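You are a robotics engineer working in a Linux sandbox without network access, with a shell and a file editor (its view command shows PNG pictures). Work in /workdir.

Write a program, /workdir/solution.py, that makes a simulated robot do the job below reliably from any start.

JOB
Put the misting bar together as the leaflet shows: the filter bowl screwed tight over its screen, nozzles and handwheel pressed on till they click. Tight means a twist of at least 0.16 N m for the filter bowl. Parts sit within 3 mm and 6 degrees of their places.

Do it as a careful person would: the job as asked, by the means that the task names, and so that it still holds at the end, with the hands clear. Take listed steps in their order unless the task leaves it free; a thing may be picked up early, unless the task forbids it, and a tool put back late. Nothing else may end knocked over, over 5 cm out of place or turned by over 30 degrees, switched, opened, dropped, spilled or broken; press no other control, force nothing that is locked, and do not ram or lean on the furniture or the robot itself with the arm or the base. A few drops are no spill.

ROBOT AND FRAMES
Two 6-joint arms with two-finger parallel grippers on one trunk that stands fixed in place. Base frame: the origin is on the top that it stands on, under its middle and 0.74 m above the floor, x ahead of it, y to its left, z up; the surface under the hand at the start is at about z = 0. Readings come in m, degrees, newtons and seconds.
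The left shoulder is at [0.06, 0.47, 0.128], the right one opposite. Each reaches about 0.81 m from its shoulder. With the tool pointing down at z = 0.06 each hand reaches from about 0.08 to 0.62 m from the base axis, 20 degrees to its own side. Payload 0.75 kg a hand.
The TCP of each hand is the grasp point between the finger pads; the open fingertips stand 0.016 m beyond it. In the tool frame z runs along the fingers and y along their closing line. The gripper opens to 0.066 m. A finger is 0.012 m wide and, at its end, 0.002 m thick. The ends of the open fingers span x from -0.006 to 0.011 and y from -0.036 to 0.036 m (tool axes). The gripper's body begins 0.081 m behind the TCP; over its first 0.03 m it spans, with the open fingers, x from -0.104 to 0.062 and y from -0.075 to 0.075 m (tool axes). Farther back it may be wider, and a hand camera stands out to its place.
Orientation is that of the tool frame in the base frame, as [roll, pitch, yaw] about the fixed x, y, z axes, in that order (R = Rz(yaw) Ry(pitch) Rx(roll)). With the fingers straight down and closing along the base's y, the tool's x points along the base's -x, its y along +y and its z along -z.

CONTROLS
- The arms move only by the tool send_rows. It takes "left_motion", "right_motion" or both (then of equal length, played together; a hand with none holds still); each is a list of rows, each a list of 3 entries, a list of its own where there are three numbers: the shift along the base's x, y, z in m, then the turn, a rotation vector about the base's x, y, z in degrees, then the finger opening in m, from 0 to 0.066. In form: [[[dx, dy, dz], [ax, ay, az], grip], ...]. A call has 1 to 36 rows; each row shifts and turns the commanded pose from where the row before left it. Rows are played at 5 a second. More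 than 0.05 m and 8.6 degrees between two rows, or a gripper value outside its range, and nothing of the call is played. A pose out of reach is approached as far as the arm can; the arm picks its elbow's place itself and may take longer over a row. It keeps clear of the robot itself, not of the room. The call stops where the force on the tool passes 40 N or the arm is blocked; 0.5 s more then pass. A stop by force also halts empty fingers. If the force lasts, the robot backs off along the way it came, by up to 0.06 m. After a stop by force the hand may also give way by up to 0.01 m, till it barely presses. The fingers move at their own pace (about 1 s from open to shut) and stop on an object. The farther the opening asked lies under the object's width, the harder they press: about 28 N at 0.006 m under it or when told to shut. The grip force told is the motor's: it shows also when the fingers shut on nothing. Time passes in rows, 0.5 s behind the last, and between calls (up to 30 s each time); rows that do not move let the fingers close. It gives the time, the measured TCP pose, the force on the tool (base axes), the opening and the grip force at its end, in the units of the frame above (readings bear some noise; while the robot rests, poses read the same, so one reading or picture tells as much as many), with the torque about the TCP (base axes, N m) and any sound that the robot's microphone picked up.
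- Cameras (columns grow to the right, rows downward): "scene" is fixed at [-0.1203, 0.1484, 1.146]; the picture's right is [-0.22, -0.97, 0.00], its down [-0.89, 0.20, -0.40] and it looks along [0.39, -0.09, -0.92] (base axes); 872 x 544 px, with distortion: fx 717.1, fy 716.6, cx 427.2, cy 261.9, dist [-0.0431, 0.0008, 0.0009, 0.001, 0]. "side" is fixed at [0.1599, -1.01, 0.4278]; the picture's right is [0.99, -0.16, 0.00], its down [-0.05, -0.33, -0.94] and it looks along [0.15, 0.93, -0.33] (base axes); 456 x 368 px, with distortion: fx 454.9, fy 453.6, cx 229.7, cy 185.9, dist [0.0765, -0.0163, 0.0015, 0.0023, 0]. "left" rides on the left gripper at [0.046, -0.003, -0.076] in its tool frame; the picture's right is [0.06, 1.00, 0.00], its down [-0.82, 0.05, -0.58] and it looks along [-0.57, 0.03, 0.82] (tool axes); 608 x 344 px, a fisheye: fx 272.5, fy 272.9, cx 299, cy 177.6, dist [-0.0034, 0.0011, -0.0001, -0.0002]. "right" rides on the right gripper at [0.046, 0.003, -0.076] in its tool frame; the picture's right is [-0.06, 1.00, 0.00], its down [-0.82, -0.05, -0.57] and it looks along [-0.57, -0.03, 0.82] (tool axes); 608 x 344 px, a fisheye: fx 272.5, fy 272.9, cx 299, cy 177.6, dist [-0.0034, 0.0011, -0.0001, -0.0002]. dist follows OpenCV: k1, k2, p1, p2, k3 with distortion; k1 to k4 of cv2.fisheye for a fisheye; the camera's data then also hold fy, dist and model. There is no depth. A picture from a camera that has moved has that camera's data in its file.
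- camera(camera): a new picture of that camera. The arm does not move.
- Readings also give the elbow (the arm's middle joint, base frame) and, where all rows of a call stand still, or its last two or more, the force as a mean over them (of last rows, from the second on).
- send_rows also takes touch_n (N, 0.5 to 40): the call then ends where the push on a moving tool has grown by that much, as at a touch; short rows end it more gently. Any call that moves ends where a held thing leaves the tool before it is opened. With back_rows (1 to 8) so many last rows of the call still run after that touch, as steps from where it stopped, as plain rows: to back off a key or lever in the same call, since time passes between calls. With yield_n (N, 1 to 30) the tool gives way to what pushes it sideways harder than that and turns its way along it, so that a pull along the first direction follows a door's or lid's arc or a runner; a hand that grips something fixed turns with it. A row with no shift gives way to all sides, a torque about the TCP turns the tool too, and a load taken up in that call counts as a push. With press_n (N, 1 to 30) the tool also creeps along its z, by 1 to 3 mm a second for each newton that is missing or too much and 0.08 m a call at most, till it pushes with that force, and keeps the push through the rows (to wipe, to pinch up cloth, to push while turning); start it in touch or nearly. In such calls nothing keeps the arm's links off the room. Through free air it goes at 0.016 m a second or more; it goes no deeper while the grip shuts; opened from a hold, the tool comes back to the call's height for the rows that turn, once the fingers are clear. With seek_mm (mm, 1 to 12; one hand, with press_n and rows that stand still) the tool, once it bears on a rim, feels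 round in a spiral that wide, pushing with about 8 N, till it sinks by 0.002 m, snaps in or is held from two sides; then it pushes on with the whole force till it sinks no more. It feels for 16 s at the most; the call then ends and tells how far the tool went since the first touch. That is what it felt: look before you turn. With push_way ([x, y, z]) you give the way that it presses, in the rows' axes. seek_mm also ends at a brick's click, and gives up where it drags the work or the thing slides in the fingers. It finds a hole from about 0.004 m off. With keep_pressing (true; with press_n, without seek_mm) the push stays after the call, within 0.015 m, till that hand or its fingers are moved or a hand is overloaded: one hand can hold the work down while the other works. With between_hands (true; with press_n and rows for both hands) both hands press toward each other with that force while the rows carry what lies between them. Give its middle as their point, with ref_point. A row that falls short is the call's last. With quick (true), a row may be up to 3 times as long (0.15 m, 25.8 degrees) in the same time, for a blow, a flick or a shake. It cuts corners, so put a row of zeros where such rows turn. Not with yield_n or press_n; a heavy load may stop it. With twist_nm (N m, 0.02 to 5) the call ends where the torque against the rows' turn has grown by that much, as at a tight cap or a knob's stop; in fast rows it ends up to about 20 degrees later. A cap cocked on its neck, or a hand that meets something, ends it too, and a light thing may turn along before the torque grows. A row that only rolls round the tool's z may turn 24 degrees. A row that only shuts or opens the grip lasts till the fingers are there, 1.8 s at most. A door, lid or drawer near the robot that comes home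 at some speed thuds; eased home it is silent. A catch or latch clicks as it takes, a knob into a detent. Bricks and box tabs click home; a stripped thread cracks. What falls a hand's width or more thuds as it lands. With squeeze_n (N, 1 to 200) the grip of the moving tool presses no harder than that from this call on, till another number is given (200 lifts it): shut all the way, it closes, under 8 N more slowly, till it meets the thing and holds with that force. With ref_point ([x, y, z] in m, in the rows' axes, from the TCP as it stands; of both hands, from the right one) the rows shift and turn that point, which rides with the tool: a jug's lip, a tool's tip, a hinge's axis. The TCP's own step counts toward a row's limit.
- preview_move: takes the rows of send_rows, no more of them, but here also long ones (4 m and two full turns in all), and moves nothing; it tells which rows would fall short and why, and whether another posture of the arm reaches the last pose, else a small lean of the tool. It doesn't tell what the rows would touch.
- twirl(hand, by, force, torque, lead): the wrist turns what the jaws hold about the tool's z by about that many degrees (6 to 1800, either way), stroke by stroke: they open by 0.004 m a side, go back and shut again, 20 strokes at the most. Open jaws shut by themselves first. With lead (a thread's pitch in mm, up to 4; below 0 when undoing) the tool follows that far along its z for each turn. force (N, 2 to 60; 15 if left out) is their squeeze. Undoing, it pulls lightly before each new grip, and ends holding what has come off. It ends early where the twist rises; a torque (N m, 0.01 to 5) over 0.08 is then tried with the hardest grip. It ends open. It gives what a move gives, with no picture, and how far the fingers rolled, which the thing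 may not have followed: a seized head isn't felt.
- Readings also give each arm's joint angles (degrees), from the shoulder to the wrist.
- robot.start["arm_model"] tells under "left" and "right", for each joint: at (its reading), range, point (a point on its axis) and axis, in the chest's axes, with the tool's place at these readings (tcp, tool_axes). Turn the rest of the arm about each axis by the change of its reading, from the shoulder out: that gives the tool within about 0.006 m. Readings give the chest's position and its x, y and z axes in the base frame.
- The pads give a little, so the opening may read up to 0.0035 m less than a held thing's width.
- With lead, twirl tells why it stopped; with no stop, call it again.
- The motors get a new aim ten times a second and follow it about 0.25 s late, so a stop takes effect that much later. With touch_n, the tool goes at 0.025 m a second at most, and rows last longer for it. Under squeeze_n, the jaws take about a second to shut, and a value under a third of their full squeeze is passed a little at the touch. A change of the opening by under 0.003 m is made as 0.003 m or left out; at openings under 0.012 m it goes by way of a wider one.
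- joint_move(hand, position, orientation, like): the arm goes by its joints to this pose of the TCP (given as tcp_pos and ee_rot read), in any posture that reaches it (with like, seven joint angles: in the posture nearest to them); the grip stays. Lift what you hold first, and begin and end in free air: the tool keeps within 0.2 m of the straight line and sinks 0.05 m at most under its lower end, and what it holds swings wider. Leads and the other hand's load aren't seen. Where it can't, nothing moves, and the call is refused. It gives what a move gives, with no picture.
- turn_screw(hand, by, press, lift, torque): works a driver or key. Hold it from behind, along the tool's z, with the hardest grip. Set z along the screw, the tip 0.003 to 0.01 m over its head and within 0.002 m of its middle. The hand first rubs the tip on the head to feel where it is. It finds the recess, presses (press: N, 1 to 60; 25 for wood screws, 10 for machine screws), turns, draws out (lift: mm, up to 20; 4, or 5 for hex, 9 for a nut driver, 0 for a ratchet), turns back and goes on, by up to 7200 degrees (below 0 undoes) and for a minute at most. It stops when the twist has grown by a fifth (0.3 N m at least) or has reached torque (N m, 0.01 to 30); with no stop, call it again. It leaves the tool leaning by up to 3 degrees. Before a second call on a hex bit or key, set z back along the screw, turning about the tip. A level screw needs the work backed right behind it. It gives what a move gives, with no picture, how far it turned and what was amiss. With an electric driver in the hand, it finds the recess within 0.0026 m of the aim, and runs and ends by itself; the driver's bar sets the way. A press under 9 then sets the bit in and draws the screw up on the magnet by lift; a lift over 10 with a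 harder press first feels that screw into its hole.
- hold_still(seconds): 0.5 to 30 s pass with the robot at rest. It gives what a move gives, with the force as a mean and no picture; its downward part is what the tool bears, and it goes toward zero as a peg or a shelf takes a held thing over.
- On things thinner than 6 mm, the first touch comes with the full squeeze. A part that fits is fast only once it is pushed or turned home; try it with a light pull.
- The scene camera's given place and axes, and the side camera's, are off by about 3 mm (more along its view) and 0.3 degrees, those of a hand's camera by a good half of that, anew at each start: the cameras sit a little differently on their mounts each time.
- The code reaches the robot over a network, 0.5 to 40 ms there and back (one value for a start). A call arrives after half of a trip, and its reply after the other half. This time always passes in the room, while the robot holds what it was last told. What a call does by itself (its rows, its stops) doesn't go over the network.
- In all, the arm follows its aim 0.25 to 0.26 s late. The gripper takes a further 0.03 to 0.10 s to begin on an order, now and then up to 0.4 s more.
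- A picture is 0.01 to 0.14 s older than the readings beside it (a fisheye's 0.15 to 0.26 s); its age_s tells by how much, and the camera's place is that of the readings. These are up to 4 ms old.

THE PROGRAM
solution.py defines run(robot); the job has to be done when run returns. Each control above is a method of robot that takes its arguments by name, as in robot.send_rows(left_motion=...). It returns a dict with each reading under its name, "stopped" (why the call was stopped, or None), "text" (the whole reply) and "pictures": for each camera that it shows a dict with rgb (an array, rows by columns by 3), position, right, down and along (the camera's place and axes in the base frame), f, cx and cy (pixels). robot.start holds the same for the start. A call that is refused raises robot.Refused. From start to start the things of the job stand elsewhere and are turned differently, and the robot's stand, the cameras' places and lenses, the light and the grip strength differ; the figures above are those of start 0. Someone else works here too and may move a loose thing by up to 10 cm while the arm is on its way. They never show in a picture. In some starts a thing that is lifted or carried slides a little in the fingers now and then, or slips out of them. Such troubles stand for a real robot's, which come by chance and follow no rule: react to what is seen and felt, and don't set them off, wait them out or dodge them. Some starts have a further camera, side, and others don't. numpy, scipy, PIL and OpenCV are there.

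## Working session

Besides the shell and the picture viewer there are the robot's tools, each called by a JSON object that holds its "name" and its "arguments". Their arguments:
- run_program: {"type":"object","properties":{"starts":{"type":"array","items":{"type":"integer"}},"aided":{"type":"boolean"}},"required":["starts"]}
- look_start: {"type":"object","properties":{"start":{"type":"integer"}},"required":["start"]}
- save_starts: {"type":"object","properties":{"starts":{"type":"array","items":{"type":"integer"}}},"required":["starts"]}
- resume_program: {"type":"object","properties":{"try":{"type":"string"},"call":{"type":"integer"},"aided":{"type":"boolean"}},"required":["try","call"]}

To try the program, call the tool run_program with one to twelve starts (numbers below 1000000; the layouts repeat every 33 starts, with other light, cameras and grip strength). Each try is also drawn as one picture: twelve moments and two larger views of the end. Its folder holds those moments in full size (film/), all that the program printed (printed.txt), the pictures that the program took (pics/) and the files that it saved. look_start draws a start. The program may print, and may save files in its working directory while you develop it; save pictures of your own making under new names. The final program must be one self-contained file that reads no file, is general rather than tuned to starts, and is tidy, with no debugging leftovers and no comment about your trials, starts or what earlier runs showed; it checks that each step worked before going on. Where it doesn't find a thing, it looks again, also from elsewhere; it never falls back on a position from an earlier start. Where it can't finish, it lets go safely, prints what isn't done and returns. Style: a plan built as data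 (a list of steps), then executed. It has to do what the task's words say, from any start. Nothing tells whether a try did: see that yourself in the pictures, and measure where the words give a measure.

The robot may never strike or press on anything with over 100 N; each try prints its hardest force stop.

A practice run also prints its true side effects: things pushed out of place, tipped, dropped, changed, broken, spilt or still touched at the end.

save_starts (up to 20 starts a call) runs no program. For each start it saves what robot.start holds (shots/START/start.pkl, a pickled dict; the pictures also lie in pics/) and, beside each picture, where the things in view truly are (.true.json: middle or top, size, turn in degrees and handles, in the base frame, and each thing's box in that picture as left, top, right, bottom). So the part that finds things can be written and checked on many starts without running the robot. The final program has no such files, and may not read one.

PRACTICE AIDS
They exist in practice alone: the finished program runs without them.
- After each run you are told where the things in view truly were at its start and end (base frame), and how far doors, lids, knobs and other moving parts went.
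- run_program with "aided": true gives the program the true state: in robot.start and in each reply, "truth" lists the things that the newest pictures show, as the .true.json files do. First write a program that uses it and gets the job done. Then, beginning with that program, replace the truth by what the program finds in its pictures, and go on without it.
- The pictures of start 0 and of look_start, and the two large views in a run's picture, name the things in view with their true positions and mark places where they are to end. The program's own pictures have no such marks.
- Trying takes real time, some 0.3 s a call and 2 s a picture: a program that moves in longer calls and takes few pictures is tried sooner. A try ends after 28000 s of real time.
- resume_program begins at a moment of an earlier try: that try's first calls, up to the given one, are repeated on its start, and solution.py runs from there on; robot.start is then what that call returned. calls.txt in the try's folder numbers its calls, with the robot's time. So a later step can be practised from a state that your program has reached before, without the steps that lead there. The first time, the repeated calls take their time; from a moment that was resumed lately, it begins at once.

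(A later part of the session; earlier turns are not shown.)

```bash
cd /workdir/dev && cat core.py track.py shapes.py
```

```text
from collections import namedtuple

import cv2
import numpy as np
from scipy.linalg import block_diag
from scipy.sparse.csgraph import dijkstra
from scipy.spatial import ConvexHull
from scipy.spatial.transform import Rotation

MM = 0.001
UP = np.array([0.0, 0.0, 1.0])


def unit(v):
    v = np.asarray(v, float)
    return v / np.maximum(np.linalg.norm(v, axis=-1, keepdims=True), 1e-12)


def turn(w):
    return Rotation.from_rotvec(w).as_matrix()


def rotvec(R):
    return Rotation.from_matrix(R).as_rotvec()


def pose(R=np.eye(3), p=(0, 0, 0)):
    T = np.eye(4)
    T[:3, :3], T[:3, 3] = R, p
    return T


def inv(T):
    return pose(T[:3, :3].T, -T[:3, :3].T @ T[:3, 3])


def apply(T, X):
    return np.asarray(X, float) @ T[:3, :3].T + T[:3, 3]


def nudge(v):
    """The pose that turns by v[:3] and shifts by v[3:]."""
    return pose(turn(v[:3]), v[3:])


def gap(A, B):
    """The six numbers v with A @ nudge(v) = B."""
    D = inv(A) @ B
    return np.r_[rotvec(D[:3, :3]), D[:3, 3]]


class View:
    """A picture with its lens; points are given in the camera's frame."""

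    def __init__(self, pic):
        self.rgb = np.ascontiguousarray(pic["rgb"])
        self.h, self.w = self.rgb.shape[:2]
        self.f = np.array([pic["f"], pic.get("fy", pic["f"])])
        self.c = np.array([pic["cx"], pic["cy"]])
        self.dist = np.r_[pic.get("dist", ()), np.zeros(5)]
        self.fisheye = pic.get("model") == "fisheye"
        axes = np.stack([pic["right"], pic["down"], pic["along"]], 1)
        self.given = pose(Rotation.from_matrix(axes).as_matrix(), pic["position"])
        self.img = self.rgb.astype(np.float32)

    def project(self, X):
        d = self.dist
        x, y, z = X[..., 0], X[..., 1], X[..., 2]
        if self.fisheye:
            r = np.hypot(x, y) + 1e-12
            t = np.arctan2(r, z)
            q = t * t
            s = t * (1 + q * (d[0] + q * (d[1] + q * (d[2] + q * d[3])))) / r
            u, v = x * s, y * s
        else:
            z = np.maximum(z, 1e-3)
            x, y = x / z, y / z
            q = np.minimum(x * x + y * y, 2.0)
            s = 1 + q * (d[0] + q * (d[1] + q * d[4]))
            u = x * s + 2 * d[2] * x * y + d[3] * (q + 2 * x * x)
            v = y * s + d[2] * (q + 2 * y * y) + 2 * d[3] * x * y
        return np.stack([u, v], -1) * self.f + self.c

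    def rays(self, uv):
        want = np.asarray(uv, float)
        aim = (want - self.c) / self.f
        for _ in range(4):
            if self.fisheye:
                t = np.linalg.norm(aim, axis=-1, keepdims=True) + 1e-12
                D = np.concatenate([aim * np.sin(t) / t, np.cos(t)], -1)
            else:
                D = unit(np.concatenate([aim, np.ones_like(aim[..., :1])], -1))
            aim = aim + (want - self.project(D)) / self.f
        return D


def sample(img, uv):
    """Bilinear look-up of an image at pixel places of any shape."""
    flat = uv.reshape(-1, 2).astype(np.float32)
    n = len(flat)
    grid = np.zeros((n // 1024 + 1, 1024, 2), np.float32)
    grid.reshape(-1, 2)[:n] = flat
    out = cv2.remap(img, grid, None, cv2.INTER_LINEAR, borderMode=cv2.BORDER_CONSTANT)
    return out.reshape((-1,) + img.shape[2:])[:n].reshape(uv.shape[:-1] + img.shape[2:])


class Lathe:
    """A solid of revolution about its frame's z. The profile, (radius, height, colour of the next stretch) in mm,
    runs up the outside from the foot."""

    def __init__(self, profile, frame=np.eye(4), creases=None):
        self.r = np.array([p[0] for p in profile]) * MM
        self.z = np.array([p[1] for p in profile]) * MM
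        self.colour = np.array([p[2] for p in profile[:-1]])
        self.frame = frame
        along = unit(np.stack([np.diff(self.r), np.diff(self.z)], 1))
        self.normal = np.stack([along[:, 1], -along[:, 0]], 1)
        self.creases = [i for i in range(len(self.r)) if self.r[i] > 0] if creases is None else creases

    def hit(self, eye, D):
        """Distance, colour and normal where rays from the eye first meet the solid."""
        R = self.frame[:3, :3]
        e, d = (eye - self.frame[:3, 3]) @ R, D @ R
        dist, colour, normal = np.full(len(D), np.inf), np.zeros(len(D), int), np.zeros((len(D), 3))
        mid = np.array([0, 0, (self.z.min() + self.z.max()) / 2]) - e
        near = np.flatnonzero(mid @ mid - (d @ mid) ** 2 < self.r.max() ** 2 + np.ptp(self.z) ** 2 / 4)
        if not len(near):
            return dist, colour, normal
        d = d[near]
        dz = np.diff(self.z)
        dz = np.where(np.abs(dz) < 1e-5, 1e-5, dz)
        k = np.diff(self.r) / dz
        m = self.r[:-1] + k * (e[2] - self.z[:-1])
        a = (d[:, :2] ** 2).sum(1)[:, None] - (k * d[:, 2:]) ** 2
        b = (d[:, :2] @ e[:2])[:, None] - m * k * d[:, 2:]
        root = b * b - a * (e[:2] @ e[:2] - m * m)
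        a = np.where(np.abs(a) < 1e-14, 1e-14, a)
        t = (-b[..., None] + np.sqrt(np.maximum(root, 0))[..., None] * [-1, 1]) / a[..., None]
        part = (e[2] + t * d[:, 2, None, None] - self.z[:-1, None]) / dz[:, None]
        t = np.where((root[..., None] > 0) & (part >= 0) & (part <= 1) & (t > 0), t, np.inf).min(2)
        seg = t.argmin(1)
        dist[near], colour[near] = t.min(1), self.colour[seg]
        radial = unit(e[:2] + d[:, :2] * np.minimum(dist[near], 9)[:, None])
        normal[near] = np.c_[radial * self.normal[seg, :1], self.normal[seg, 1]] @ R.T
        return dist, colour, normal

    def edges(self, eye, step):
        """Points and tangents along the creases and the outline seen from the eye."""
        e = apply(inv(self.frame), eye)
        base, far = np.arctan2(e[1], e[0]), np.hypot(e[0], e[1]) + 1e-9
        P, T = [], []
        for i in self.creases:
            n = max(8, int(2 * np.pi * round(self.r[i], 3) / step))
            a = base + (np.arange(n) + 0.5) * 2 * np.pi / n
            P.append(np.stack([self.r[i] * np.cos(a), self.r[i] * np.sin(a), np.full(n, self.z[i])], 1))
            T.append(np.stack([-np.sin(a), np.cos(a), np.zeros(n)], 1))
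        for i, (nr, nz) in enumerate(self.normal):
            cos = (self.r[i] - nz / nr * (e[2] - self.z[i])) / far if nr > 0.2 else 2
            if abs(cos) < 1:
                n = max(1, int(np.hypot(self.r[i + 1] - self.r[i], self.z[i + 1] - self.z[i]) / step))
                for a in base + np.arccos(cos) * np.array([-1, 1]):
                    ends = np.stack([self.r[i:i + 2] * np.cos(a), self.r[i:i + 2] * np.sin(a), self.z[i:i + 2]], 1)
                    P.append(ends[0] + (np.arange(n)[:, None] + 0.5) / n * (ends[1] - ends[0]))
                    T.append(np.tile(unit(ends[1] - ends[0]), (n, 1)))
        if not P:
            return np.zeros((0, 3)), np.zeros((0, 3))
        return apply(self.frame, np.vstack(P)), np.vstack(T) @ self.frame[:3, :3].T


class Hull:
    """A convex solid round some corners (mm); lines names the pairs of corners that count as edges."""

    def __init__(self, corners, colour, lines=(), frame=np.eye(4)):
        self.corners, self.colour, self.lines = apply(frame, np.array(corners) * MM), colour, lines
        self.planes = ConvexHull(self.corners).equations

    def hit(self, eye, D):
        rate = D @ self.planes[:, :3].T
        t = -(self.planes[:, :3] @ eye + self.planes[:, 3]) / np.where(np.abs(rate) < 1e-12, 1e-12, rate)
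        entries = np.where(rate < -1e-12, t, -np.inf)
        enter, leave = entries.max(1), np.where(rate < -1e-12, np.inf, t).min(1)
        dist = np.where((enter < leave) & (enter > 0), enter, np.inf)
        return dist, np.full(len(D), self.colour), self.planes[entries.argmax(1), :3]

    def edges(self, eye, step):
        P, T = [np.zeros((0, 3))], [np.zeros((0, 3))]
        for a, b in (self.corners[list(line)] for line in self.lines):
            n = max(1, int(np.linalg.norm(b - a) / step / 1.5))
            P.append(a + (np.arange(n)[:, None] + 0.5) / n * (b - a))
            T.append(np.tile(unit(b - a), (n, 1)))
        return np.vstack(P), np.vstack(T)


def block(lo, hi, colour, rim=False, frame=np.eye(4)):
    """A box between two corners (mm); with rim, the rim of its top counts as edges."""
    ring = [(lo[0], lo[1]), (hi[0], lo[1]), (hi[0], hi[1]), (lo[0], hi[1])]
    lines = [(0, 1), (1, 2), (2, 3), (3, 0)] if rim else []
    return Hull([(x, y, z) for z in (hi[2], lo[2]) for x, y in ring], colour, lines, frame)


class Moved:
    """A solid as it is met by rays in another frame, in which its own lies at T."""

    def __init__(self, solid, T):
        self.solid, self.T = solid, T

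    def hit(self, eye, D):
        dist, colour, normal = self.solid.hit(apply(inv(self.T), eye), D @ self.T[:3, :3])
        return dist, colour, normal @ self.T[:3, :3].T


def cast(solids, eye, D):
    """Distance, colour, normal and solid's number at the first hit of each ray."""
    dist, colour = np.full(len(D), np.inf), np.zeros(len(D), int)
    normal, which = np.zeros((len(D), 3)), np.full(len(D), -1)
    for i, solid in enumerate(solids):
        t, c, n = solid.hit(eye, D)
        k = t < dist
        dist[k], colour[k], normal[k], which[k] = t[k], c[k], n[k], i
    return dist, colour, normal, which
from core import *

NONE, WHITE, BLACK, BRASS, GREY, RED, ORANGE, BLUE, CLEAR, WOOD, HOLE, MESH = range(12)
PALETTE = np.array([[150, 146, 140], [235, 235, 235], [62, 62, 62], [230, 185, 50], [170, 170, 170], [230, 55, 50],
                    [240, 130, 50], [65, 125, 230], [160, 170, 185], [175, 143, 112], [120, 120, 120],
                    [150, 140, 130]], float)
VIVID = (BRASS, RED, ORANGE, BLUE)


def features(rgb):
    """Log brightness, red over green and green over blue."""
    total = (rgb[..., 0] + rgb[..., 1] + rgb[..., 2]) / 3 + 10
    return np.stack([np.log(total), (rgb[..., 0] - rgb[..., 1]) / total, (rgb[..., 1] - rgb[..., 2]) / total], -1)


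def prepare(view, grey=(1, 1, 1)):
    view.img = view.img / np.float32(grey)
    view.feat = features(cv2.GaussianBlur(view.img, (0, 0), 0.6))
    view.free = np.zeros((view.h, view.w), np.float32)
    view.free[3:-3, 3:-3] = 1
    if view.fisheye:
        v, u = np.mgrid[:view.h, :view.w]
        view.free[np.hypot(u - view.c[0], v - view.c[1]) > 0.485 * view.w] = 0
    view.slopes = {}
    view.level, view.white = np.percentile(view.feat[..., 0], (60, 98))
    return view


def slopes(view, blur):
    if blur not in view.slopes:
        soft = cv2.GaussianBlur(view.feat, (0, 0), blur) * (blur * 2.5 / 8)
        view.slopes[blur] = [cv2.Sobel(soft, -1, *d) * view.free[..., None] for d in ((1, 0), (0, 1))]
    return view.slopes[blur]


class Outline:
    """The visible edges of some solids at the pose T (in the camera's frame), with the change of colour across each."""

    def __init__(self, view, solids, T, up=UP, others=(), pitch=4.0, step=None):
        R, eye = T[:3, :3], inv(T)[:3, 3]
        step = step or max(1.2 * MM, pitch * np.linalg.norm(eye) / view.f[0])
        P, D = map(np.vstack, zip(*[s.edges(eye, step) for s in solids]))
        index = np.flatnonzero(sample(view.free, view.project(apply(T, P))) > 0.9)
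        P, D = P[index], D[index]
        scene = list(solids) + list(others)
        seen = cast(scene, eye, unit(P - eye))[0] > np.linalg.norm(P - eye, axis=1) - MM
        P, D, index = P[seen], D[seen], index[seen]
        uv = view.project(apply(T, P))
        normal = unit(view.project(apply(T, P + D * 1e-4)) - uv)[:, ::-1] * [1, -1]
        sides = np.concatenate([uv - normal, uv + normal])
        _, colour, facing, _ = cast(scene, eye, view.rays(sides) @ R)
        shade = np.where(colour == NONE, 1, 0.68 + 0.32 * np.maximum(facing @ up, 0))
        before, after = np.split(features(PALETTE[colour] * shade[:, None]), 2)
        colours = colour.reshape(2, -1)
        change = after - before
        vivid = np.isin(colours, VIVID).any(0)
        change[vivid & (colours[0] != colours[1]) & (colours != BLACK).all(0), 0] *= 0.2
        change[vivid & (colours[0] == colours[1])] *= 0.7
        size = np.linalg.norm(change, axis=1)
        keep = size > 0.15
        self.view, self.P, self.normal, self.index = view, P[keep], normal[keep], index[keep]
        self.change, self.size, self.colours = unit(change[keep]), size[keep], colours[:, keep]

    def pixels(self, T):
        """Where the edges lie in the picture, and how that changes with T @ nudge(v)."""
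        X = apply(T, self.P)
        uv = self.view.project(X)
        shift = np.stack([self.view.project(X + a * 1e-5) - uv for a in T[:3, :3].T], -1) / 1e-5
        return uv, np.concatenate([np.cross(self.P[:, None], shift), shift], -1)

    def support(self, uv, blur):
        """Mean agreement with the picture for each of many placings uv of the edges."""
        gx, gy = slopes(self.view, blur)
        a = (self.change * self.normal[:, :1]).astype(np.float32)
        b = (self.change * self.normal[:, 1:]).astype(np.float32)
        step = np.einsum("hnc,nc->hn", sample(gx, uv), a) + np.einsum("hnc,nc->hn", sample(gy, uv), b)
        return np.tanh(step / (0.6 * self.size).astype(np.float32)) @ np.sqrt(self.size) / np.sqrt(self.size).sum()

    def measure(self, uv, reach):
        """How far along its normal each edge truly lies, and how plainly it shows there."""
        s = np.arange(-reach - 2, reach + 2.01, 0.5)
        line = uv[:, None] + s[:, None] * self.normal[:, None]
        side = self.normal[:, None, ::-1] * [1, -1]
        feat = sample(self.view.feat, line - side) + sample(self.view.feat, line + side)
        raw = sample(self.view.img, line - side) + sample(self.view.img, line) + sample(self.view.img, line + side)
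        plain = np.tanh(np.einsum("nsc,nc->ns", feat[:, 6:] - feat[:, :-6], self.change) / self.size[:, None])
        sharp = np.linalg.norm(raw[:, 5:-1] + raw[:, 4:-2] - raw[:, 2:-4] - raw[:, 1:-5], axis=2)
        peak = (sharp[:, 1:-1] >= sharp[:, :-2]) & (sharp[:, 1:-1] > sharp[:, 2:])
        plain = plain[:, 1:-1] * peak * (sample(self.view.free, line[:, 4:-4]) > 0.9)
        best = (plain * np.exp(-0.5 * (s[4:-4] / reach) ** 2)).argmax(1)
        n = np.arange(len(uv))
        a, b, c = (sharp[n, best + k] for k in range(3))
        fine = np.clip(0.25 * (a - c) / np.minimum(a - 2 * b + c, -1e-6), -0.25, 0.25)
        return s[4:-4][best] + fine, np.clip(plain[n, best] * 1.6 - 0.2, 0, 1)


class Fit:
    """A pose fitted to a picture: T, what the picture tells of it (info, pull) and the share of edges that agree."""

    def __init__(self, T, info=np.zeros((6, 6)), pull=np.zeros(6), score=0.0, count=0):
        self.T, self.info, self.pull, self.score, self.count = T, info, pull, score, count


def refine(view, solids, T, prior, cov, reaches=(5, 3, 2, 2), **how):
    stiff = np.linalg.inv(cov)
    for k, reach in enumerate(reaches):
        if k in (0, 2):
            edges = Outline(view, solids, T, **how)
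            if len(edges.P) < 12:
                return Fit(T)
        uv, J = edges.pixels(T)
        off, plain = edges.measure(uv, reach)
        A = np.einsum("ni,nij->nj", edges.normal, J)
        trust = plain * np.minimum(edges.size * 2, 1) * min(1, 80 / len(off)) / 0.5 ** 2
        v = np.zeros(6)
        for width in (reach * 0.6, reach * 0.4, reach * 0.3):
            w = trust / (1 + ((off - A @ v) / width) ** 2) ** 2
            info, pull = A.T @ (A * w[:, None]), A.T @ (w * off)
            v = np.linalg.solve(info + stiff, pull - stiff @ gap(prior, T))
        T = T @ nudge(v)
    agree = plain * np.exp(-0.5 * (off - A @ v) ** 2)
    return Fit(T, info, pull - info @ v, agree @ edges.size / edges.size.sum(), len(off))


def locate(view, solids, prior, cov, tries=3, draws=2500, **how):
    """The best fit of the solids near the prior pose, whose doubt is cov."""
    edges = Outline(view, solids, prior, pitch=6.0, **how)
    if len(edges.P) < 12:
        return Fit(prior)
    uv, J = edges.pixels(prior)
    J = J.reshape(-1, 6) @ np.linalg.cholesky(cov)
    spread = np.sqrt((J ** 2).sum() / len(uv))
    rng = np.random.default_rng(0)
    starts = [np.zeros(6)]
    if spread > 2.5:
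        def rate(Z, blur):
            return edges.support(uv + (Z @ J.T).reshape(len(Z), -1, 2), blur) - 0.003 * (Z ** 2).sum(1)

        blurs = [b for b in (6, 3, 1.5) if b < spread * 0.7]
        Z = rng.standard_normal((draws, 6)) * 1.3
        order, starts = np.argsort(-rate(Z, blurs[0])), []
        moved = J.T @ J / len(uv)
        for z in Z[order[:300]]:
            if len(starts) < tries and all((z - s) @ moved @ (z - s) > (2.5 * blurs[0]) ** 2 for s in starts):
                starts.append(z)
        for blur in np.repeat(blurs, 2):
            wobble = np.linalg.cholesky(np.linalg.inv(moved * 3 / blur ** 2 + np.eye(6) * 2))
            for i, z in enumerate(starts):
                Z = z + rng.standard_normal((150, 6)) @ wobble.T
                starts[i] = Z[np.argsort(-rate(Z, blur))[:6]].mean(0)
    fits = [refine(view, solids, prior @ nudge(np.linalg.cholesky(cov) @ z), prior, cov, **how) for z in starts]
    stiff = np.linalg.inv(cov)
    return max(fits, key=lambda f: f.score - 0.003 * gap(prior, f.T) @ stiff @ gap(prior, f.T))


def doubt_about(centre, angle, shift, axes=np.eye(3)):
    """Covariance of a pose that may be turned (degrees) about a point and shifted (m), along some axes; the point and
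    the axes are given in its own frame."""
    G = block_diag(axes, axes)
    G[3:, :3] = np.cross(np.eye(3), centre) @ axes
    return G @ np.diag(np.r_[np.radians(angle) * np.ones(3), shift * np.ones(3)] ** 2) @ G.T
from track import *


def at(x=0.0, y=0.0, z=0.0):
    return pose(p=np.array([x, y, z]) * MM)


def about_z(angle):
    return pose(turn([0, 0, angle]))


def fingers(opening, frame=np.eye(4)):
    """The two fingers, each a wedge on a knuckle, in the tool's frame."""
    wedge = [(8, -0.1, 16.3), (-1.8, -0.1, 16.3), (8, 2, 16.3), (-1.8, 2, 16.3),
             (18.1, 24.2, -34.7), (18.1, 4.9, -34.7), (-20.1, 4.9, -34.7), (-20.1, 22.2, -34.7)]
    knuckle = [(x, y, z) for x, z in ((17, -35), (26, -42), (27, -49), (23, -57), (21, -79), (-31, -79), (-20, -35))
               for y in (3, 24)]
    return [Hull([(x, side * (y + opening / 2 / MM), z) for x, y, z in corners], BLACK, lines, frame)
            for side in (-1, 1) for corners, lines in ((wedge, [(0, 1), (2, 4), (1, 6)]), (knuckle, []))]


PAD = np.array([3, 0, 11]) * MM
STEM, HEAD, SOCKETS = -124.2, -62.2, (-0.5, 47.5, 95.5, 143.5)


def pipe_solids():
    """The pipe on its plate; x runs from the hose barb to the end cap."""
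    along = pose(turn([0, np.pi / 2, 0]), [0, 0, 29.8 * MM])
    solids = [
        block([-167.7, -44.3, 0], [182.5, 44.3, 8.4], GREY, rim=True),
        Lathe([(0, -181.7, BRASS), (6.8, -181.7, BRASS), (6.8, -151.7, BRASS), (10.6, -151.7, BRASS),
               (10.6, -142.4, WHITE), (12.6, -142.4, WHITE), (12.6, 165.2, WHITE), (16, 165.2, WHITE),
               (16, 179.3, WHITE), (0, 179.3, NONE)], along),
        Lathe([(15.8, 9.9, BRASS), (15.8, 49.8, BRASS), (8.85, 54.2, BRASS), (8.85, 66, BRASS), (3.7, 66, BRASS),
               (3.7, 73.7, BRASS), (2.1, 80, BRASS), (0, 80, NONE)], at(STEM)),
        Lathe([(22.7, 9.8, BLACK), (22.7, 55.5, BLACK), (17.2, 55.5, BLACK), (17.2, 67.3, BLACK), (13.2, 67.3, BLACK),
               (13.2, 54, BLACK), (0, 54, NONE)], at(HEAD), [0, 1, 3, 4])]
    for x in SOCKETS:
        solids.append(Lathe([(11, 29.8, WHITE), (11, 70.4, WHITE), (7.4, 70.4, WHITE), (5.9, 69.4, HOLE),
                             (5.9, 50, HOLE), (0, 50, NONE)], at(x), [1, 3]))
        solids.append(Lathe([(0, x - 16, WHITE), (15.4, x - 16, WHITE), (15.4, x + 16, WHITE), (0, x + 16, NONE)], along))
    return solids + [block([x - 5.1, side * 10.7, 8.4], [x + 5.1, side * 16.5, 35.1], BLACK, rim=True)
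                     for x in (24.3, 120.4) for side in (-1, 1)]


PIPE = pipe_solids()
```

```bash
cd /workdir/dev && cat kin.py world.py rig.py kinds.py
```

```text
from core import *


def spin(axis, angle):
    return Rotation.from_rotvec(np.multiply.outer(angle, axis)).as_matrix()


def wrap(angle):
    return (angle + np.pi) % (2 * np.pi) - np.pi


class Chain:
    """The kinematics of one arm; joint angles are in radians, one row a posture."""

    def __init__(self, start, name):
        model = start["arm_model"][name]
        point = np.array(model["point"])
        upper = point[3] - point[1]
        self.sense = np.sign(model["axis"][0][2])
        self.shoulder = point[1] + np.round(start["chest position"], 3)
        self.upper, self.fore = np.linalg.norm(upper), np.linalg.norm(point[5] - point[3])
        self.hand = np.linalg.norm(model["tcp"] - point[5])
        heading = self.sense * np.radians(model["at"][0])
        self.crook = np.arctan2(upper[:2] @ [np.cos(heading), np.sin(heading)], upper[2]) - np.radians(model["at"][1])
        self.limits = np.radians(np.delete(model["range"], 2, 0))

    def forward(self, Q):
        """The joints' points and axes, and the tool's poses."""
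        Q = np.atleast_2d(Q)
        roll, pitch = UP * self.sense, np.array([0.0, 1, 0])
        links = [(roll, 0 * UP), (pitch, self.upper * np.array([np.sin(self.crook), 0, np.cos(self.crook)])),
                 (pitch, self.fore * UP), (roll, 0 * UP), (pitch, 0 * UP), (roll, self.hand * UP)]
        R, p = np.tile(np.eye(3), (len(Q), 1, 1)), np.tile(self.shoulder, (len(Q), 1))
        points, axes = [], []
        for angle, (axis, link) in zip(Q.T, links):
            points.append(p)
            axes.append(R @ axis)
            R = R @ spin(axis, angle)
            p = p + R @ link
        T = np.tile(np.eye(4), (len(Q), 1, 1))
        T[:, :3, :3], T[:, :3, 3] = R, p
        return np.stack(points, 1), np.stack(axes, 1), T

    def tool(self, q):
        return self.forward(q)[2][0]

    def jacobian(self, q):
        """Turn and shift of the tool (base axes) for each joint."""
        points, axes, T = (x[0] for x in self.forward(q))
        return np.c_[axes, np.cross(axes, T[:3, 3] - points)].T

    def inverse(self, T):
        """Postures for these tool poses, elbow up and wrist bent down, and the least room any joint has left."""
        T = np.reshape(T, (-1, 4, 4))
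        w = T[:, :3, 3] - self.hand * T[:, :3, 2] - self.shoulder
        heading, far = np.arctan2(w[:, 1], w[:, 0]), np.linalg.norm(w, axis=1)
        bend = np.arccos(np.clip((far ** 2 - self.upper ** 2 - self.fore ** 2) / (2 * self.upper * self.fore), -1, 1))
        lean = np.arccos(w[:, 2] / far) - np.arctan2(self.fore * np.sin(bend), self.upper + self.fore * np.cos(bend))
        W = (spin(UP, heading) @ spin([0, 1, 0], lean + bend)).transpose(0, 2, 1) @ T[:, :3, :3]
        Q = np.stack([self.sense * heading, lean - self.crook, bend + self.crook,
                      self.sense * np.arctan2(W[:, 1, 2], W[:, 0, 2]), np.arccos(np.clip(W[:, 2, 2], -1, 1)),
                      self.sense * np.arctan2(W[:, 2, 1], -W[:, 2, 0])], 1)
        return Q, self.room(Q)

    def room(self, Q):
        """How far (radians) postures keep from the joints' ends, a straight elbow and a straight wrist."""
        lo = np.maximum(self.limits[:, 0], [-9, -9, self.crook + 0.12, -9, 0.15, -9])
        return np.minimum(Q - lo, self.limits[:, 1] - Q).min(-1)

    def weight(self, Q):
        """Roughly the torque of gravity on each joint (N m)."""
        points, axes, T = self.forward(Q)
        masses = [(1, 0.8, (points[:, 1] + points[:, 2]) / 2), (2, 0.55, 0.4 * points[:, 2] + 0.6 * points[:, 4]),
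                  (5, 0.7, points[:, 4] + T[:, :3, :3] @ [-0.02, 0, 0.09])]
        return sum((np.arange(6) <= last) * (np.cross(centre[:, None] - points, -9.81 * mass * UP) * axes).sum(2)
                   for last, mass, centre in masses)

    def read(self, reply, name):
        """The posture that best fits all of a reply's readings."""
        q = np.radians(np.delete(reply[name + "_joint angles"], 2))
        T, R = self.tool(q), Rotation.from_euler("xyz", reply[name + "_ee_rot"], degrees=True).as_matrix()
        miss = np.r_[rotvec(R @ T[:3, :3].T), reply[name + "_tcp_pos"] - T[:3, 3]]
        J, w = self.jacobian(q), np.repeat([1 / 0.001, 1 / 0.0001], 3) ** 2
        return q + np.linalg.solve(J.T * w @ J + np.eye(6) / 0.0008 ** 2, J.T @ (w * miss))
from shapes import *
from kin import *


class Prism:
    """An obstacle: a box between two corners (mm) in some frame, grown sideways by a radius."""

    def __init__(self, lo, hi, frame=np.eye(4), radius=0.0):
        lo, hi = np.array(lo) * MM, np.array(hi) * MM
        centre = frame @ pose(p=(lo + hi) / 2)
        self.back, self.half, self.radius = inv(centre), (hi - lo) / 2, radius * MM
        reach = np.abs(centre[:3, :3]) @ (self.half + [self.radius, self.radius, 0])
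        self.lo, self.hi = centre[:3, 3] - reach, centre[:3, 3] + reach

    def distance(self, X):
        x, y, z = (np.abs(apply(self.back, X)) - self.half).T
        flat = np.hypot(np.maximum(x, 0), np.maximum(y, 0)) + np.minimum(np.maximum(x, y), 0) - self.radius
        return np.hypot(np.maximum(flat, 0), np.maximum(z, 0)) + np.minimum(np.maximum(flat, z), 0)


def rod(radius, z0, z1, frame):
    return Prism([0, 0, z0], [0, 0, z1], frame, radius)


def clearance(balls, obstacles, enough=0.03):
    """The least distance of each row of balls (x, y, z, radius) from the obstacles."""
    flat = balls.reshape(-1, 4)
    lo, hi = (flat[:, :3] - flat[:, 3:] - enough).T.copy(), (flat[:, :3] + flat[:, 3:] + enough).T.copy()
    least = np.full(len(flat), enough)
    for thing in obstacles:
        near = np.flatnonzero(((lo < thing.hi[:, None]) & (hi > thing.lo[:, None])).all(0))
        if len(near):
            least[near] = np.minimum(least[near], thing.distance(flat[near, :3]) - flat[near, 3])
    return least.reshape(balls.shape[:-1]).min(-1)


def hand_balls(opening):
    """Balls that cover the gripper, with a margin that grows away from the fingertips."""
    balls = [(x, y, -98, 25) for x in (-14, 10) for y in (-57, -28, 0, 28, 57)]
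    balls += [(-86, 0, -112, 38), (-55, 0, -120, 33), (50, 0, -86, 20), (35, 0, -105, 24), (0, 0, -130, 47),
              (0, 0, -165, 47)]
    for side in (-1, 1):
        balls += [(x, side * (opening / 2 / MM + 13.5), z, 15) for x in (-19, -1, 16) for z in (-44, -60, -76)]
        for z in (16.3, 11, 4, -4, -13, -23, -34):
            k = (16.3 - z) / 51
            balls += [(x, side * (opening / 2 / MM + y), z, 1.5 + 3 * k)
                      for x in np.linspace(-1.8 - 18.3 * k, 8 + 10.1 * k, 3 + (k > 0.5)) for y in (5 * k, 2 + 22 * k)]
    return np.array(balls) * MM


def carried(T, balls):
    """The balls as they lie in each of the frames T."""
    centres = np.einsum("nij,kj->nki", T[:, :3, :3], balls[:, :3]) + T[:, None, :3, 3]
    return np.concatenate([centres, np.broadcast_to(balls[:, 3:], centres.shape[:2] + (1,))], 2)


def arm_balls(chain, Q, tool_balls):
    """Balls that cover the arm in each posture: the upper arm's five first, then forearm and tool."""
    points, axes, T = chain.forward(Q)
    shoulder, elbow, wrist = points[:, 1], points[:, 2], points[:, 4]
    corner = elbow - np.sin(chain.crook) * np.cross(axes[:, 1], elbow - shoulder)
    links = [(shoulder, corner, t, 0.055) for t in (0.4, 0.55, 0.7, 0.85, 1)]
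    links += [(elbow, wrist, t, 0.05 if t < 0.8 else 0.06) for t in np.linspace(0, 1, 8)]
    balls = np.stack([np.c_[a + (b - a) * t, np.full(len(T), r)] for a, b, t, r in links], 1)
    return np.concatenate([balls, carried(T, tool_balls)], 1)


TABLE = Prism([-2000, -2000, -500], [2000, 2000, 0])
FIXTURES = [Prism([-2000, 645, 0], [2000, 900, 2000]), rod(62, 0, 25, at()), rod(32, 0, 1100, at())]


def stand(chain):
    """The foot and the shoulder housing of an arm."""
    foot = pose(p=chain.shoulder * [1, 1, 0])
    return [rod(105, 0, 14, foot), rod(68, 0, 160, foot), Prism([-170, -55, 0], [0, 55, 75], foot)]


def route(start, goal, waypoints, is_free):
    """The shortest chain of postures from start to goal by way of the waypoints whose every leg is free, or None."""
    nodes = np.vstack([start, goal, waypoints])
    cost = np.linalg.norm((nodes[:, None] - nodes) * [1, 1, 0.8, 0.4, 0.5, 0.3], axis=2) + 0.15
    checked = set()
    for _ in range(150):
        before = dijkstra(cost, indices=0, return_predecessors=True)[1]
        if before[1] < 0:
            break
        path = [1]
        while path[0]:
            path.insert(0, before[path[0]])
        for a, b in zip(path, path[1:]):
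            if (a, b) not in checked and not is_free(nodes[a], nodes[b]):
                cost[a, b] = cost[b, a] = np.inf
                break
            checked.add((a, b))
        else:
            return nodes[path]
    return None
from world import *
from log import *

HANDS = ("left", "right")


class Trouble(Exception):
    """A step did not go as meant."""


class Gauge:
    """A Kalman filter for the joints' zero errors, the cameras' mounts and the pipe's place."""

    SLOT = {"left": 0, "right": 12, "scene": 24, "pipe": 30}

    def __init__(self, start, chains):
        self.chains, self.x = chains, np.zeros(36)
        self.mounts = {name: inv(chain.tool(chain.read(start, name))) @ View(start["pictures"][name]).given
                       for name, chain in chains.items()}
        arm = [np.diag(np.radians([1, 0.7, 1, 2.5, 2.5, 2.5]) ** 2), doubt_about([0, 0, 0], 0.25, 0.002)]
        self.cov = block_diag(*arm, *arm, doubt_about([0, 0, 0], 0.35, 0.004), np.zeros((6, 6)))
        self.pipe_guess = None

    def share(self, name, x, skip=0):
        first = self.SLOT[name] + skip
        return (self.x if x is None else x)[first:first + 6]

    def offsets(self, name, x=None):
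        return self.share(name, x)

    def mount(self, name, x=None):
        return self.mounts[name] @ nudge(self.share(name, x, 6))

    def pipe(self, x=None):
        return self.pipe_guess @ nudge(self.share("pipe", x))

    def camera(self, view, x=None):
        if view.name == "scene":
            return view.given @ nudge(self.share("scene", x))
        chain = self.chains[view.name]
        return chain.tool(view.read + self.offsets(view.name, x)) @ self.mount(view.name, x)

    def loosen_pipe(self, angle, shift, guess=None):
        """Allow for the pipe having turned (degrees) and slid (m) on the table, or begin anew from a guess."""
        if guess is not None:
            self.pipe_guess, self.x[30:], self.cov[30:], self.cov[:, 30:] = guess, 0, 0, 0
        self.cov[30:, 30:] += np.diag(np.array([1e-4, 1e-4, np.radians(angle), shift, shift, 1e-5]) ** 2)

    def slope(self, predict, origin, x):
        v = gap(origin, predict(x))
        return v, np.stack([gap(origin, predict(x + d)) - v for d in np.eye(36) * 1e-6], 1) / 1e-6

    def sight(self, view, solids, predict, blur, least, **how):
        """Fit solids to a picture where predict(x) expects them, and learn from the fit if it scores enough."""
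        prior = predict(self.x)
        H = self.slope(predict, prior, self.x)[1]
        fit = locate(view, solids, prior, 2 * H @ self.cov @ H.T + 4 * blur, **how)
        if fit.score >= least:
            soften = np.linalg.inv(np.eye(6) + fit.info @ blur)
            info, pull, x = soften @ fit.info, soften @ fit.pull, self.x
            for _ in range(2):
                v, H = self.slope(predict, fit.T, x)
                cov = np.linalg.solve(np.eye(36) + self.cov @ H.T @ info @ H, self.cov)
                x = self.x + cov @ H.T @ (pull - info @ (v + H @ (self.x - x)))
            self.x, self.cov = x, (cov + cov.T) / 2
        return fit


def between(A, B, shares):
    """Poses on the straight way from A to B."""
    w = rotvec(B[:3, :3] @ A[:3, :3].T)
    return np.array([pose(turn(w * s) @ A[:3, :3], A[:3, 3] + (B[:3, 3] - A[:3, 3]) * s) for s in shares])


class Arm:
    """Moves one arm to true postures, allowing for its joints' zero errors, give and friction."""

    GIVE = np.radians([0.2, 0.185, 0.17, 0.7, 0.8, 0.6])
    FRICTION = np.radians([0.24, 0.05, 0.15, 0.1, 0.12, 0.28])
    LOAD_FRICTION = np.radians([0, 0.11, 0.1, 0, 0, 0])
    WIDEST = 0.066

    def __init__(self, robot, name, gauge):
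        self.robot, self.name, self.gauge, self.chain = robot, name, gauge, gauge.chains[name]
        self.side, self.trim, self.push = np.zeros(6), np.zeros(6), np.zeros(3)
        self.grip, self.clicks, self.other, self.held = self.WIDEST, 0, None, None
        self.note(robot.start)
        self.lose_aim()

    @property
    def q(self):
        return self.read + self.gauge.offsets(self.name)

    @property
    def tool(self):
        return self.chain.tool(self.q)

    @property
    def goal(self):
        return self.wanted + self.gauge.offsets(self.name)

    @property
    def target(self):
        return self.chain.tool(self.goal)

    def note(self, reply):
        self.reply, self.read = reply, self.chain.read(reply, self.name)
        self.opening = reply[self.name + "_opening"]
        self.clicks += any(line.startswith("heard") and ("snap" in line or "click" in line)
                           for line in reply["text"].splitlines())
        said(self)  #dbg

    def lose_aim(self):
        """After a stop the commanded pose is known only roughly, till regain_aim sets it afresh."""
        self.aim, self.wanted, self.aim_known = self.chain.tool(self.read), self.read, False
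        self.trim, self.push = np.zeros(6), np.zeros(3)

    def regain_aim(self):
        if not self.aim_known:
            self.side, self.trim = np.zeros(6), np.zeros(6)
            q = self.commands(self.read[None], self.side, np.zeros((1, 3)))[0]
            T = self.chain.tool(q)
            try:
                self.note(self.robot.joint_move(
                    hand=self.name, position=T[:3, 3].tolist(), like=np.degrees(np.insert(q, 2, 0)).tolist(),
                    orientation=Rotation.from_matrix(T[:3, :3]).as_euler("xyz", degrees=True).tolist()))
            except self.robot.Refused:
                return
            self.aim, self.wanted, self.aim_known = T, self.read, True
            self.check(self.reply["stopped"])

    def check(self, stopped):
        """A stop sets the commanded poses of both arms to the measured ones."""
        if stopped:
            self.other.read = self.other.chain.read(self.reply, self.other.name)
            self.lose_aim()
            self.other.lose_aim()
            raise Trouble(stopped)

    def commands(self, reads, sides, pushes):
        """The joint aims that bring the readings there while the tool pushes with these forces."""
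        points, axes, T = self.chain.forward(reads)
        load = self.chain.weight(reads) - np.einsum("nji,ni->nj", np.cross(axes, T[:, None, :3, 3] - points), pushes)
        return reads - self.GIVE * load + sides * (self.FRICTION + self.LOAD_FRICTION * np.abs(load)) + self.trim

    def send(self, aims, rest=0, **how):
        """Play rows through these commanded poses, then so many rows at rest. Rows count to a tenth of a millimetre."""
        rows = []
        for T in aims:
            v = gap(self.aim, T)
            for left in range(1 + int(max(np.linalg.norm(v[3:]) / 0.049, np.linalg.norm(v[:3]) / 0.148)), 0, -1):
                shift = np.round((T[:3, 3] - self.aim[:3, 3]) / left, 4)
                w = np.round(np.degrees(rotvec(T[:3, :3] @ self.aim[:3, :3].T)) / left, 2)
                rows.append([shift.tolist(), w.tolist(), self.grip])
                self.aim = pose(turn(np.radians(w)) @ self.aim[:3, :3], self.aim[:3, 3] + shift)
        rows += [[[0, 0, 0], [0, 0, 0], self.grip]] * rest
        for first in range(0, len(rows), 36):
            try:
                self.note(self.robot.send_rows(**{self.name + "_motion": rows[first:first + 36]}, **how))
            except self.robot.Refused as refusal:
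                self.check(str(refusal))
            self.check(self.reply["stopped"])

    def follow(self, Q, push=(0, 0, 0), rest=2, **how):
        """Go through true postures, one a row, while the tool's push changes evenly to the one given."""
        reads, sides = Q - self.gauge.offsets(self.name), []
        for step in np.diff(np.vstack([self.wanted, reads]), axis=0):
            self.side = np.where(np.abs(step) > 3e-4, np.sign(step), self.side)
            sides.append(self.side)
        pushes = np.linspace(self.push, push, len(Q) + 1)[1:]
        self.wanted, self.push = reads[-1], pushes[-1]
        self.send(self.chain.forward(self.commands(reads, np.array(sides), pushes))[2], rest, **how)

    def roll(self, degrees, step=8.0, **how):
        """Turn the wrist about the tool's z, keeping the push."""
        change = np.eye(6)[5] * self.chain.sense * np.radians(degrees)
        shares = np.linspace(0, 1, 2 + int(abs(degrees) / step))[1:, None]
        self.follow(self.goal + change * shares, self.push, **how)

    def swing(self, q, rest=2):
        """Go evenly in all joints, easing in and out."""
        start = self.goal
        rows = 2 + int(np.linalg.norm((q - start) * [14, 14, 13, 9, 10, 9]))
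        self.trim = self.trim * 0.7 ** (rows - 2)
        share = np.linspace(0, 1, rows + 1)[1:, None]
        self.follow(start + (q - start) * (share - 0.1 * np.sin(2 * np.pi * share)), rest=rest)

    def slide(self, T, step=0.012, push=(0, 0, 0), rest=2):
        """Take the tool along a straight line, by at most so much a row."""
        start = self.target
        v = gap(start, T)
        rows = 1 + int(max(np.linalg.norm(v[3:]) / step, np.linalg.norm(v[:3]) * 0.2 / step,
                           np.linalg.norm(push - self.push) / 5))
        Q, room = self.chain.inverse(between(start, T, np.linspace(0, 1, rows + 1)[1:]))
        if room.min() < -0.1 or np.abs(np.diff(np.vstack([self.goal, Q]), axis=0)).max() > 0.8:
            raise Trouble("the way leaves the arm's reach")
        self.follow(Q, push, rest)

    def miss(self, point):
        """How far a point of the tool (in its frame) lies from where it is wanted."""
        return apply(self.tool, point) - apply(self.target, point)

    def settle(self, point, way=-UP, near=0.9 * MM):
        """Bring that point of the tool onto its line of approach. The joints stick in small moves, so each try backs
        off and comes in again."""
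        T = self.target
        for _ in range(5):
            miss = self.miss(point)
            if np.linalg.norm(miss - 0.6 * way * (miss @ way)) < near:
                break
            change = -0.6 * np.linalg.pinv(self.chain.jacobian(self.q), 0.02)[:, 3:] @ miss
            self.trim = self.trim + change
            if abs(change[0]) > 3e-4:
                self.side = np.r_[np.sign(change[0]), self.side[1:]]
            self.follow(self.chain.inverse([pose(p=-way * back * MM) @ T for back in (6, 12, 12, 6, 0)])[0])

    def fingers_to(self, opening, **how):
        self.grip = float(np.clip(opening, 0, self.WIDEST))
        self.send([], rest=2, **how)
from world import *


class Sort:
    """A sort of thing that can be looked for: its solids, the colours that tell it, the point that the first of them
    centres on, how far it reaches from there, and the poses that it may rest in with that point over the origin."""

    def __init__(self, name, solids, colours, middle, reach, rests):
        self.name, self.solids, self.colours = name, solids, colours
        self.middle, self.reach, self.rests, self.propped = np.array(middle) * MM, reach * MM, rests, []


def headings(middle, count, span=2 * np.pi):
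    return [about_z(span * k / count) @ at(-middle[0], -middle[1]) for k in range(count)]


BOARD = Sort("parts board", [block([-110, -100, 0], [110, 100, 8], WOOD, rim=True)], [WOOD], [0, 0, 8], 150,
             headings([0, 0], 24, np.pi))
LEAFLET = Sort("leaflet", [Hull([(-99, -211, 3), (-99, 211, 3), (54, 211, 268), (54, -211, 268), (96, 170, 0),
                                 (96, -170, 0)], WHITE, [(0, 1), (1, 2), (2, 3), (3, 0)])], [WHITE], [-22, 0, 135], 270,
               [about_z(a) @ at(22) for a in np.radians(range(-48, 49, 8))])


Grip = namedtuple("Grip", "height width slants depth", defaults=[11])


class Kind(Sort):
    """A sort of part, turned about its z. In mm from its foot: the profile and its creases, rods (radius, from, to)
    that cover it, and its grips. It may rest at the given tilts, most likely at the first, or be propped up at others."""

    def __init__(self, name, colour, profile, creases, bulk, grips, tilts, propped=()):
        self.profile, self.creases, self.bulk, self.grips = profile, creases, bulk, grips
        body, = solids = self.solids_at(np.eye(4))
        self.length, self.radius = body.z.max(), body.r.max()
        super().__init__(name, solids, [colour], UP * self.length / 2 / MM, np.hypot(self.length / 2, self.radius) / MM, [])
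        self.skin = np.vstack([apply(T, np.c_[body.r, 0 * body.r, body.z]) for T in headings([0, 0], 16)])
        self.rests, self.propped = ([T for tilt in some for T in self.resting(tilt)] for some in (tilts, propped))

    def resting(self, tilt):
        """Poses on the table at this tilt, headed all ways."""
        R = turn([0, np.radians(tilt), 0])
        rest = pose(R, [-R[0] @ self.middle, 0, -(self.skin @ R[2]).min()])
        return [T @ rest for T in headings([0, 0], 18 if tilt % 180 else 1)]

    def solids_at(self, T):
        return [Lathe(self.profile, T, self.creases)]

    def rods(self, T):
        return [rod(radius, z0, z1, T) for radius, z0, z1 in self.bulk]

    def balls(self, T):
        balls = [(0, 0, z, radius) for radius, z0, z1 in self.bulk
                 for z in np.linspace(z0 + radius / 2, z1 - radius / 2, 1 + int((z1 - z0) / radius))]
        return carried(T[None], np.array(balls) * MM)[0]


def plain(colour, *points):
    return [(r, z, colour) for r, z in points]


WHEEL = Kind("handwheel", RED,
             plain(RED, (0, 12), (4.5, 12), (4.5, 0), (10.6, 0), (10.6, 15.3), (19.3, 15.3), (19.3, 24.7), (0, 27)),
             [2, 3, 5, 6], [(11, 0, 16), (20, 15, 27)], [Grip(20.5, 39, (0, 90)), Grip(6, 21, (150, 180))], (0, 180, 60, 90))
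SCREEN = Kind("filter screen", BLUE,
              [(8.6, 9, BLUE), (8.6, 0, BLUE), (12.5, 0, BLUE), (12.5, 9, BLUE), (12, 9, MESH), (12, 27.7, BLUE),
               (12.5, 27.7, BLUE), (12.5, 30.7, BLUE), (12, 30.7, MESH), (12, 49.4, BLUE), (12.5, 49.4, BLUE),
               (12.5, 58, BLUE), (8.6, 58, BLUE), (8.6, 49.4, MESH), (8.6, 9, NONE)],
              [1, 2, 3, 6, 7, 10, 11, 12, 13], [(13, 0, 58)], [Grip(53, 25, (0, 110), 13)], (0, 90))
BOWL = Kind("filter bowl", BLUE,
            [(0, 14, CLEAR), (18, 14, BLUE), (18, 0, BLUE), (21.7, 0, BLUE), (21.7, 13.4, BLUE), (20.4, 13.4, CLEAR),
             (20.4, 60.5, CLEAR), (18, 63, CLEAR), (0, 63, NONE)],
            [2, 3, 4, 6], [(22, 0, 63)], [Grip(36, 41, (0, 110)), Grip(6, 43, (150, 180))], (0, 180, 91))
RISER = Kind("riser", BLACK,
             plain(BLACK, (0, 0), (3.5, 0), (5.7, 5), (5.7, 26), (8.3, 26), (8.3, 33), (5.8, 33), (5.8, 78), (4.9, 78),
                   (4.9, 86), (2.8, 90), (0, 90)),
             [1, 2, 4, 5, 7, 10], [(6, 0, 90), (8.5, 26, 33)], [Grip(42, 11.6, (0, 110))], (0, 93), (85, 100))
NOZZLE = Kind("nozzle", ORANGE,
              plain(ORANGE, (0, 12), (5, 12), (5, 2), (6.4, 0), (9.9, 0), (9.9, 15.1), (2.7, 21.3), (2.7, 26),
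                    (6.9, 29.5), (6.9, 30), (0, 30)),
              [3, 4, 5, 9], [(10, 0, 17), (7, 17, 30)], [Grip(8.5, 20, (0, 135))], (90, 0, 180), (79, 112))
KINDS = (WHEEL, SCREEN, BOWL, RISER, NOZZLE)
CUP = [Lathe(plain(WOOD, (11, 0), (11, 16), (6.5, 16), (6.5, 0)), creases=[])]


class Part:
    """A part and its pose: in the base frame while loose, in the tool's while held, in the pipe's once fitted."""

    def __init__(self, kind, T, score=1.0):
        self.kind, self.T, self.score, self.grip = kind, T, score, kind.grips[0]

    @property
    def middle(self):
        return apply(self.T, self.kind.middle)

    @property
    def upright(self):
        return self.T[2, 2] > 0.9
```

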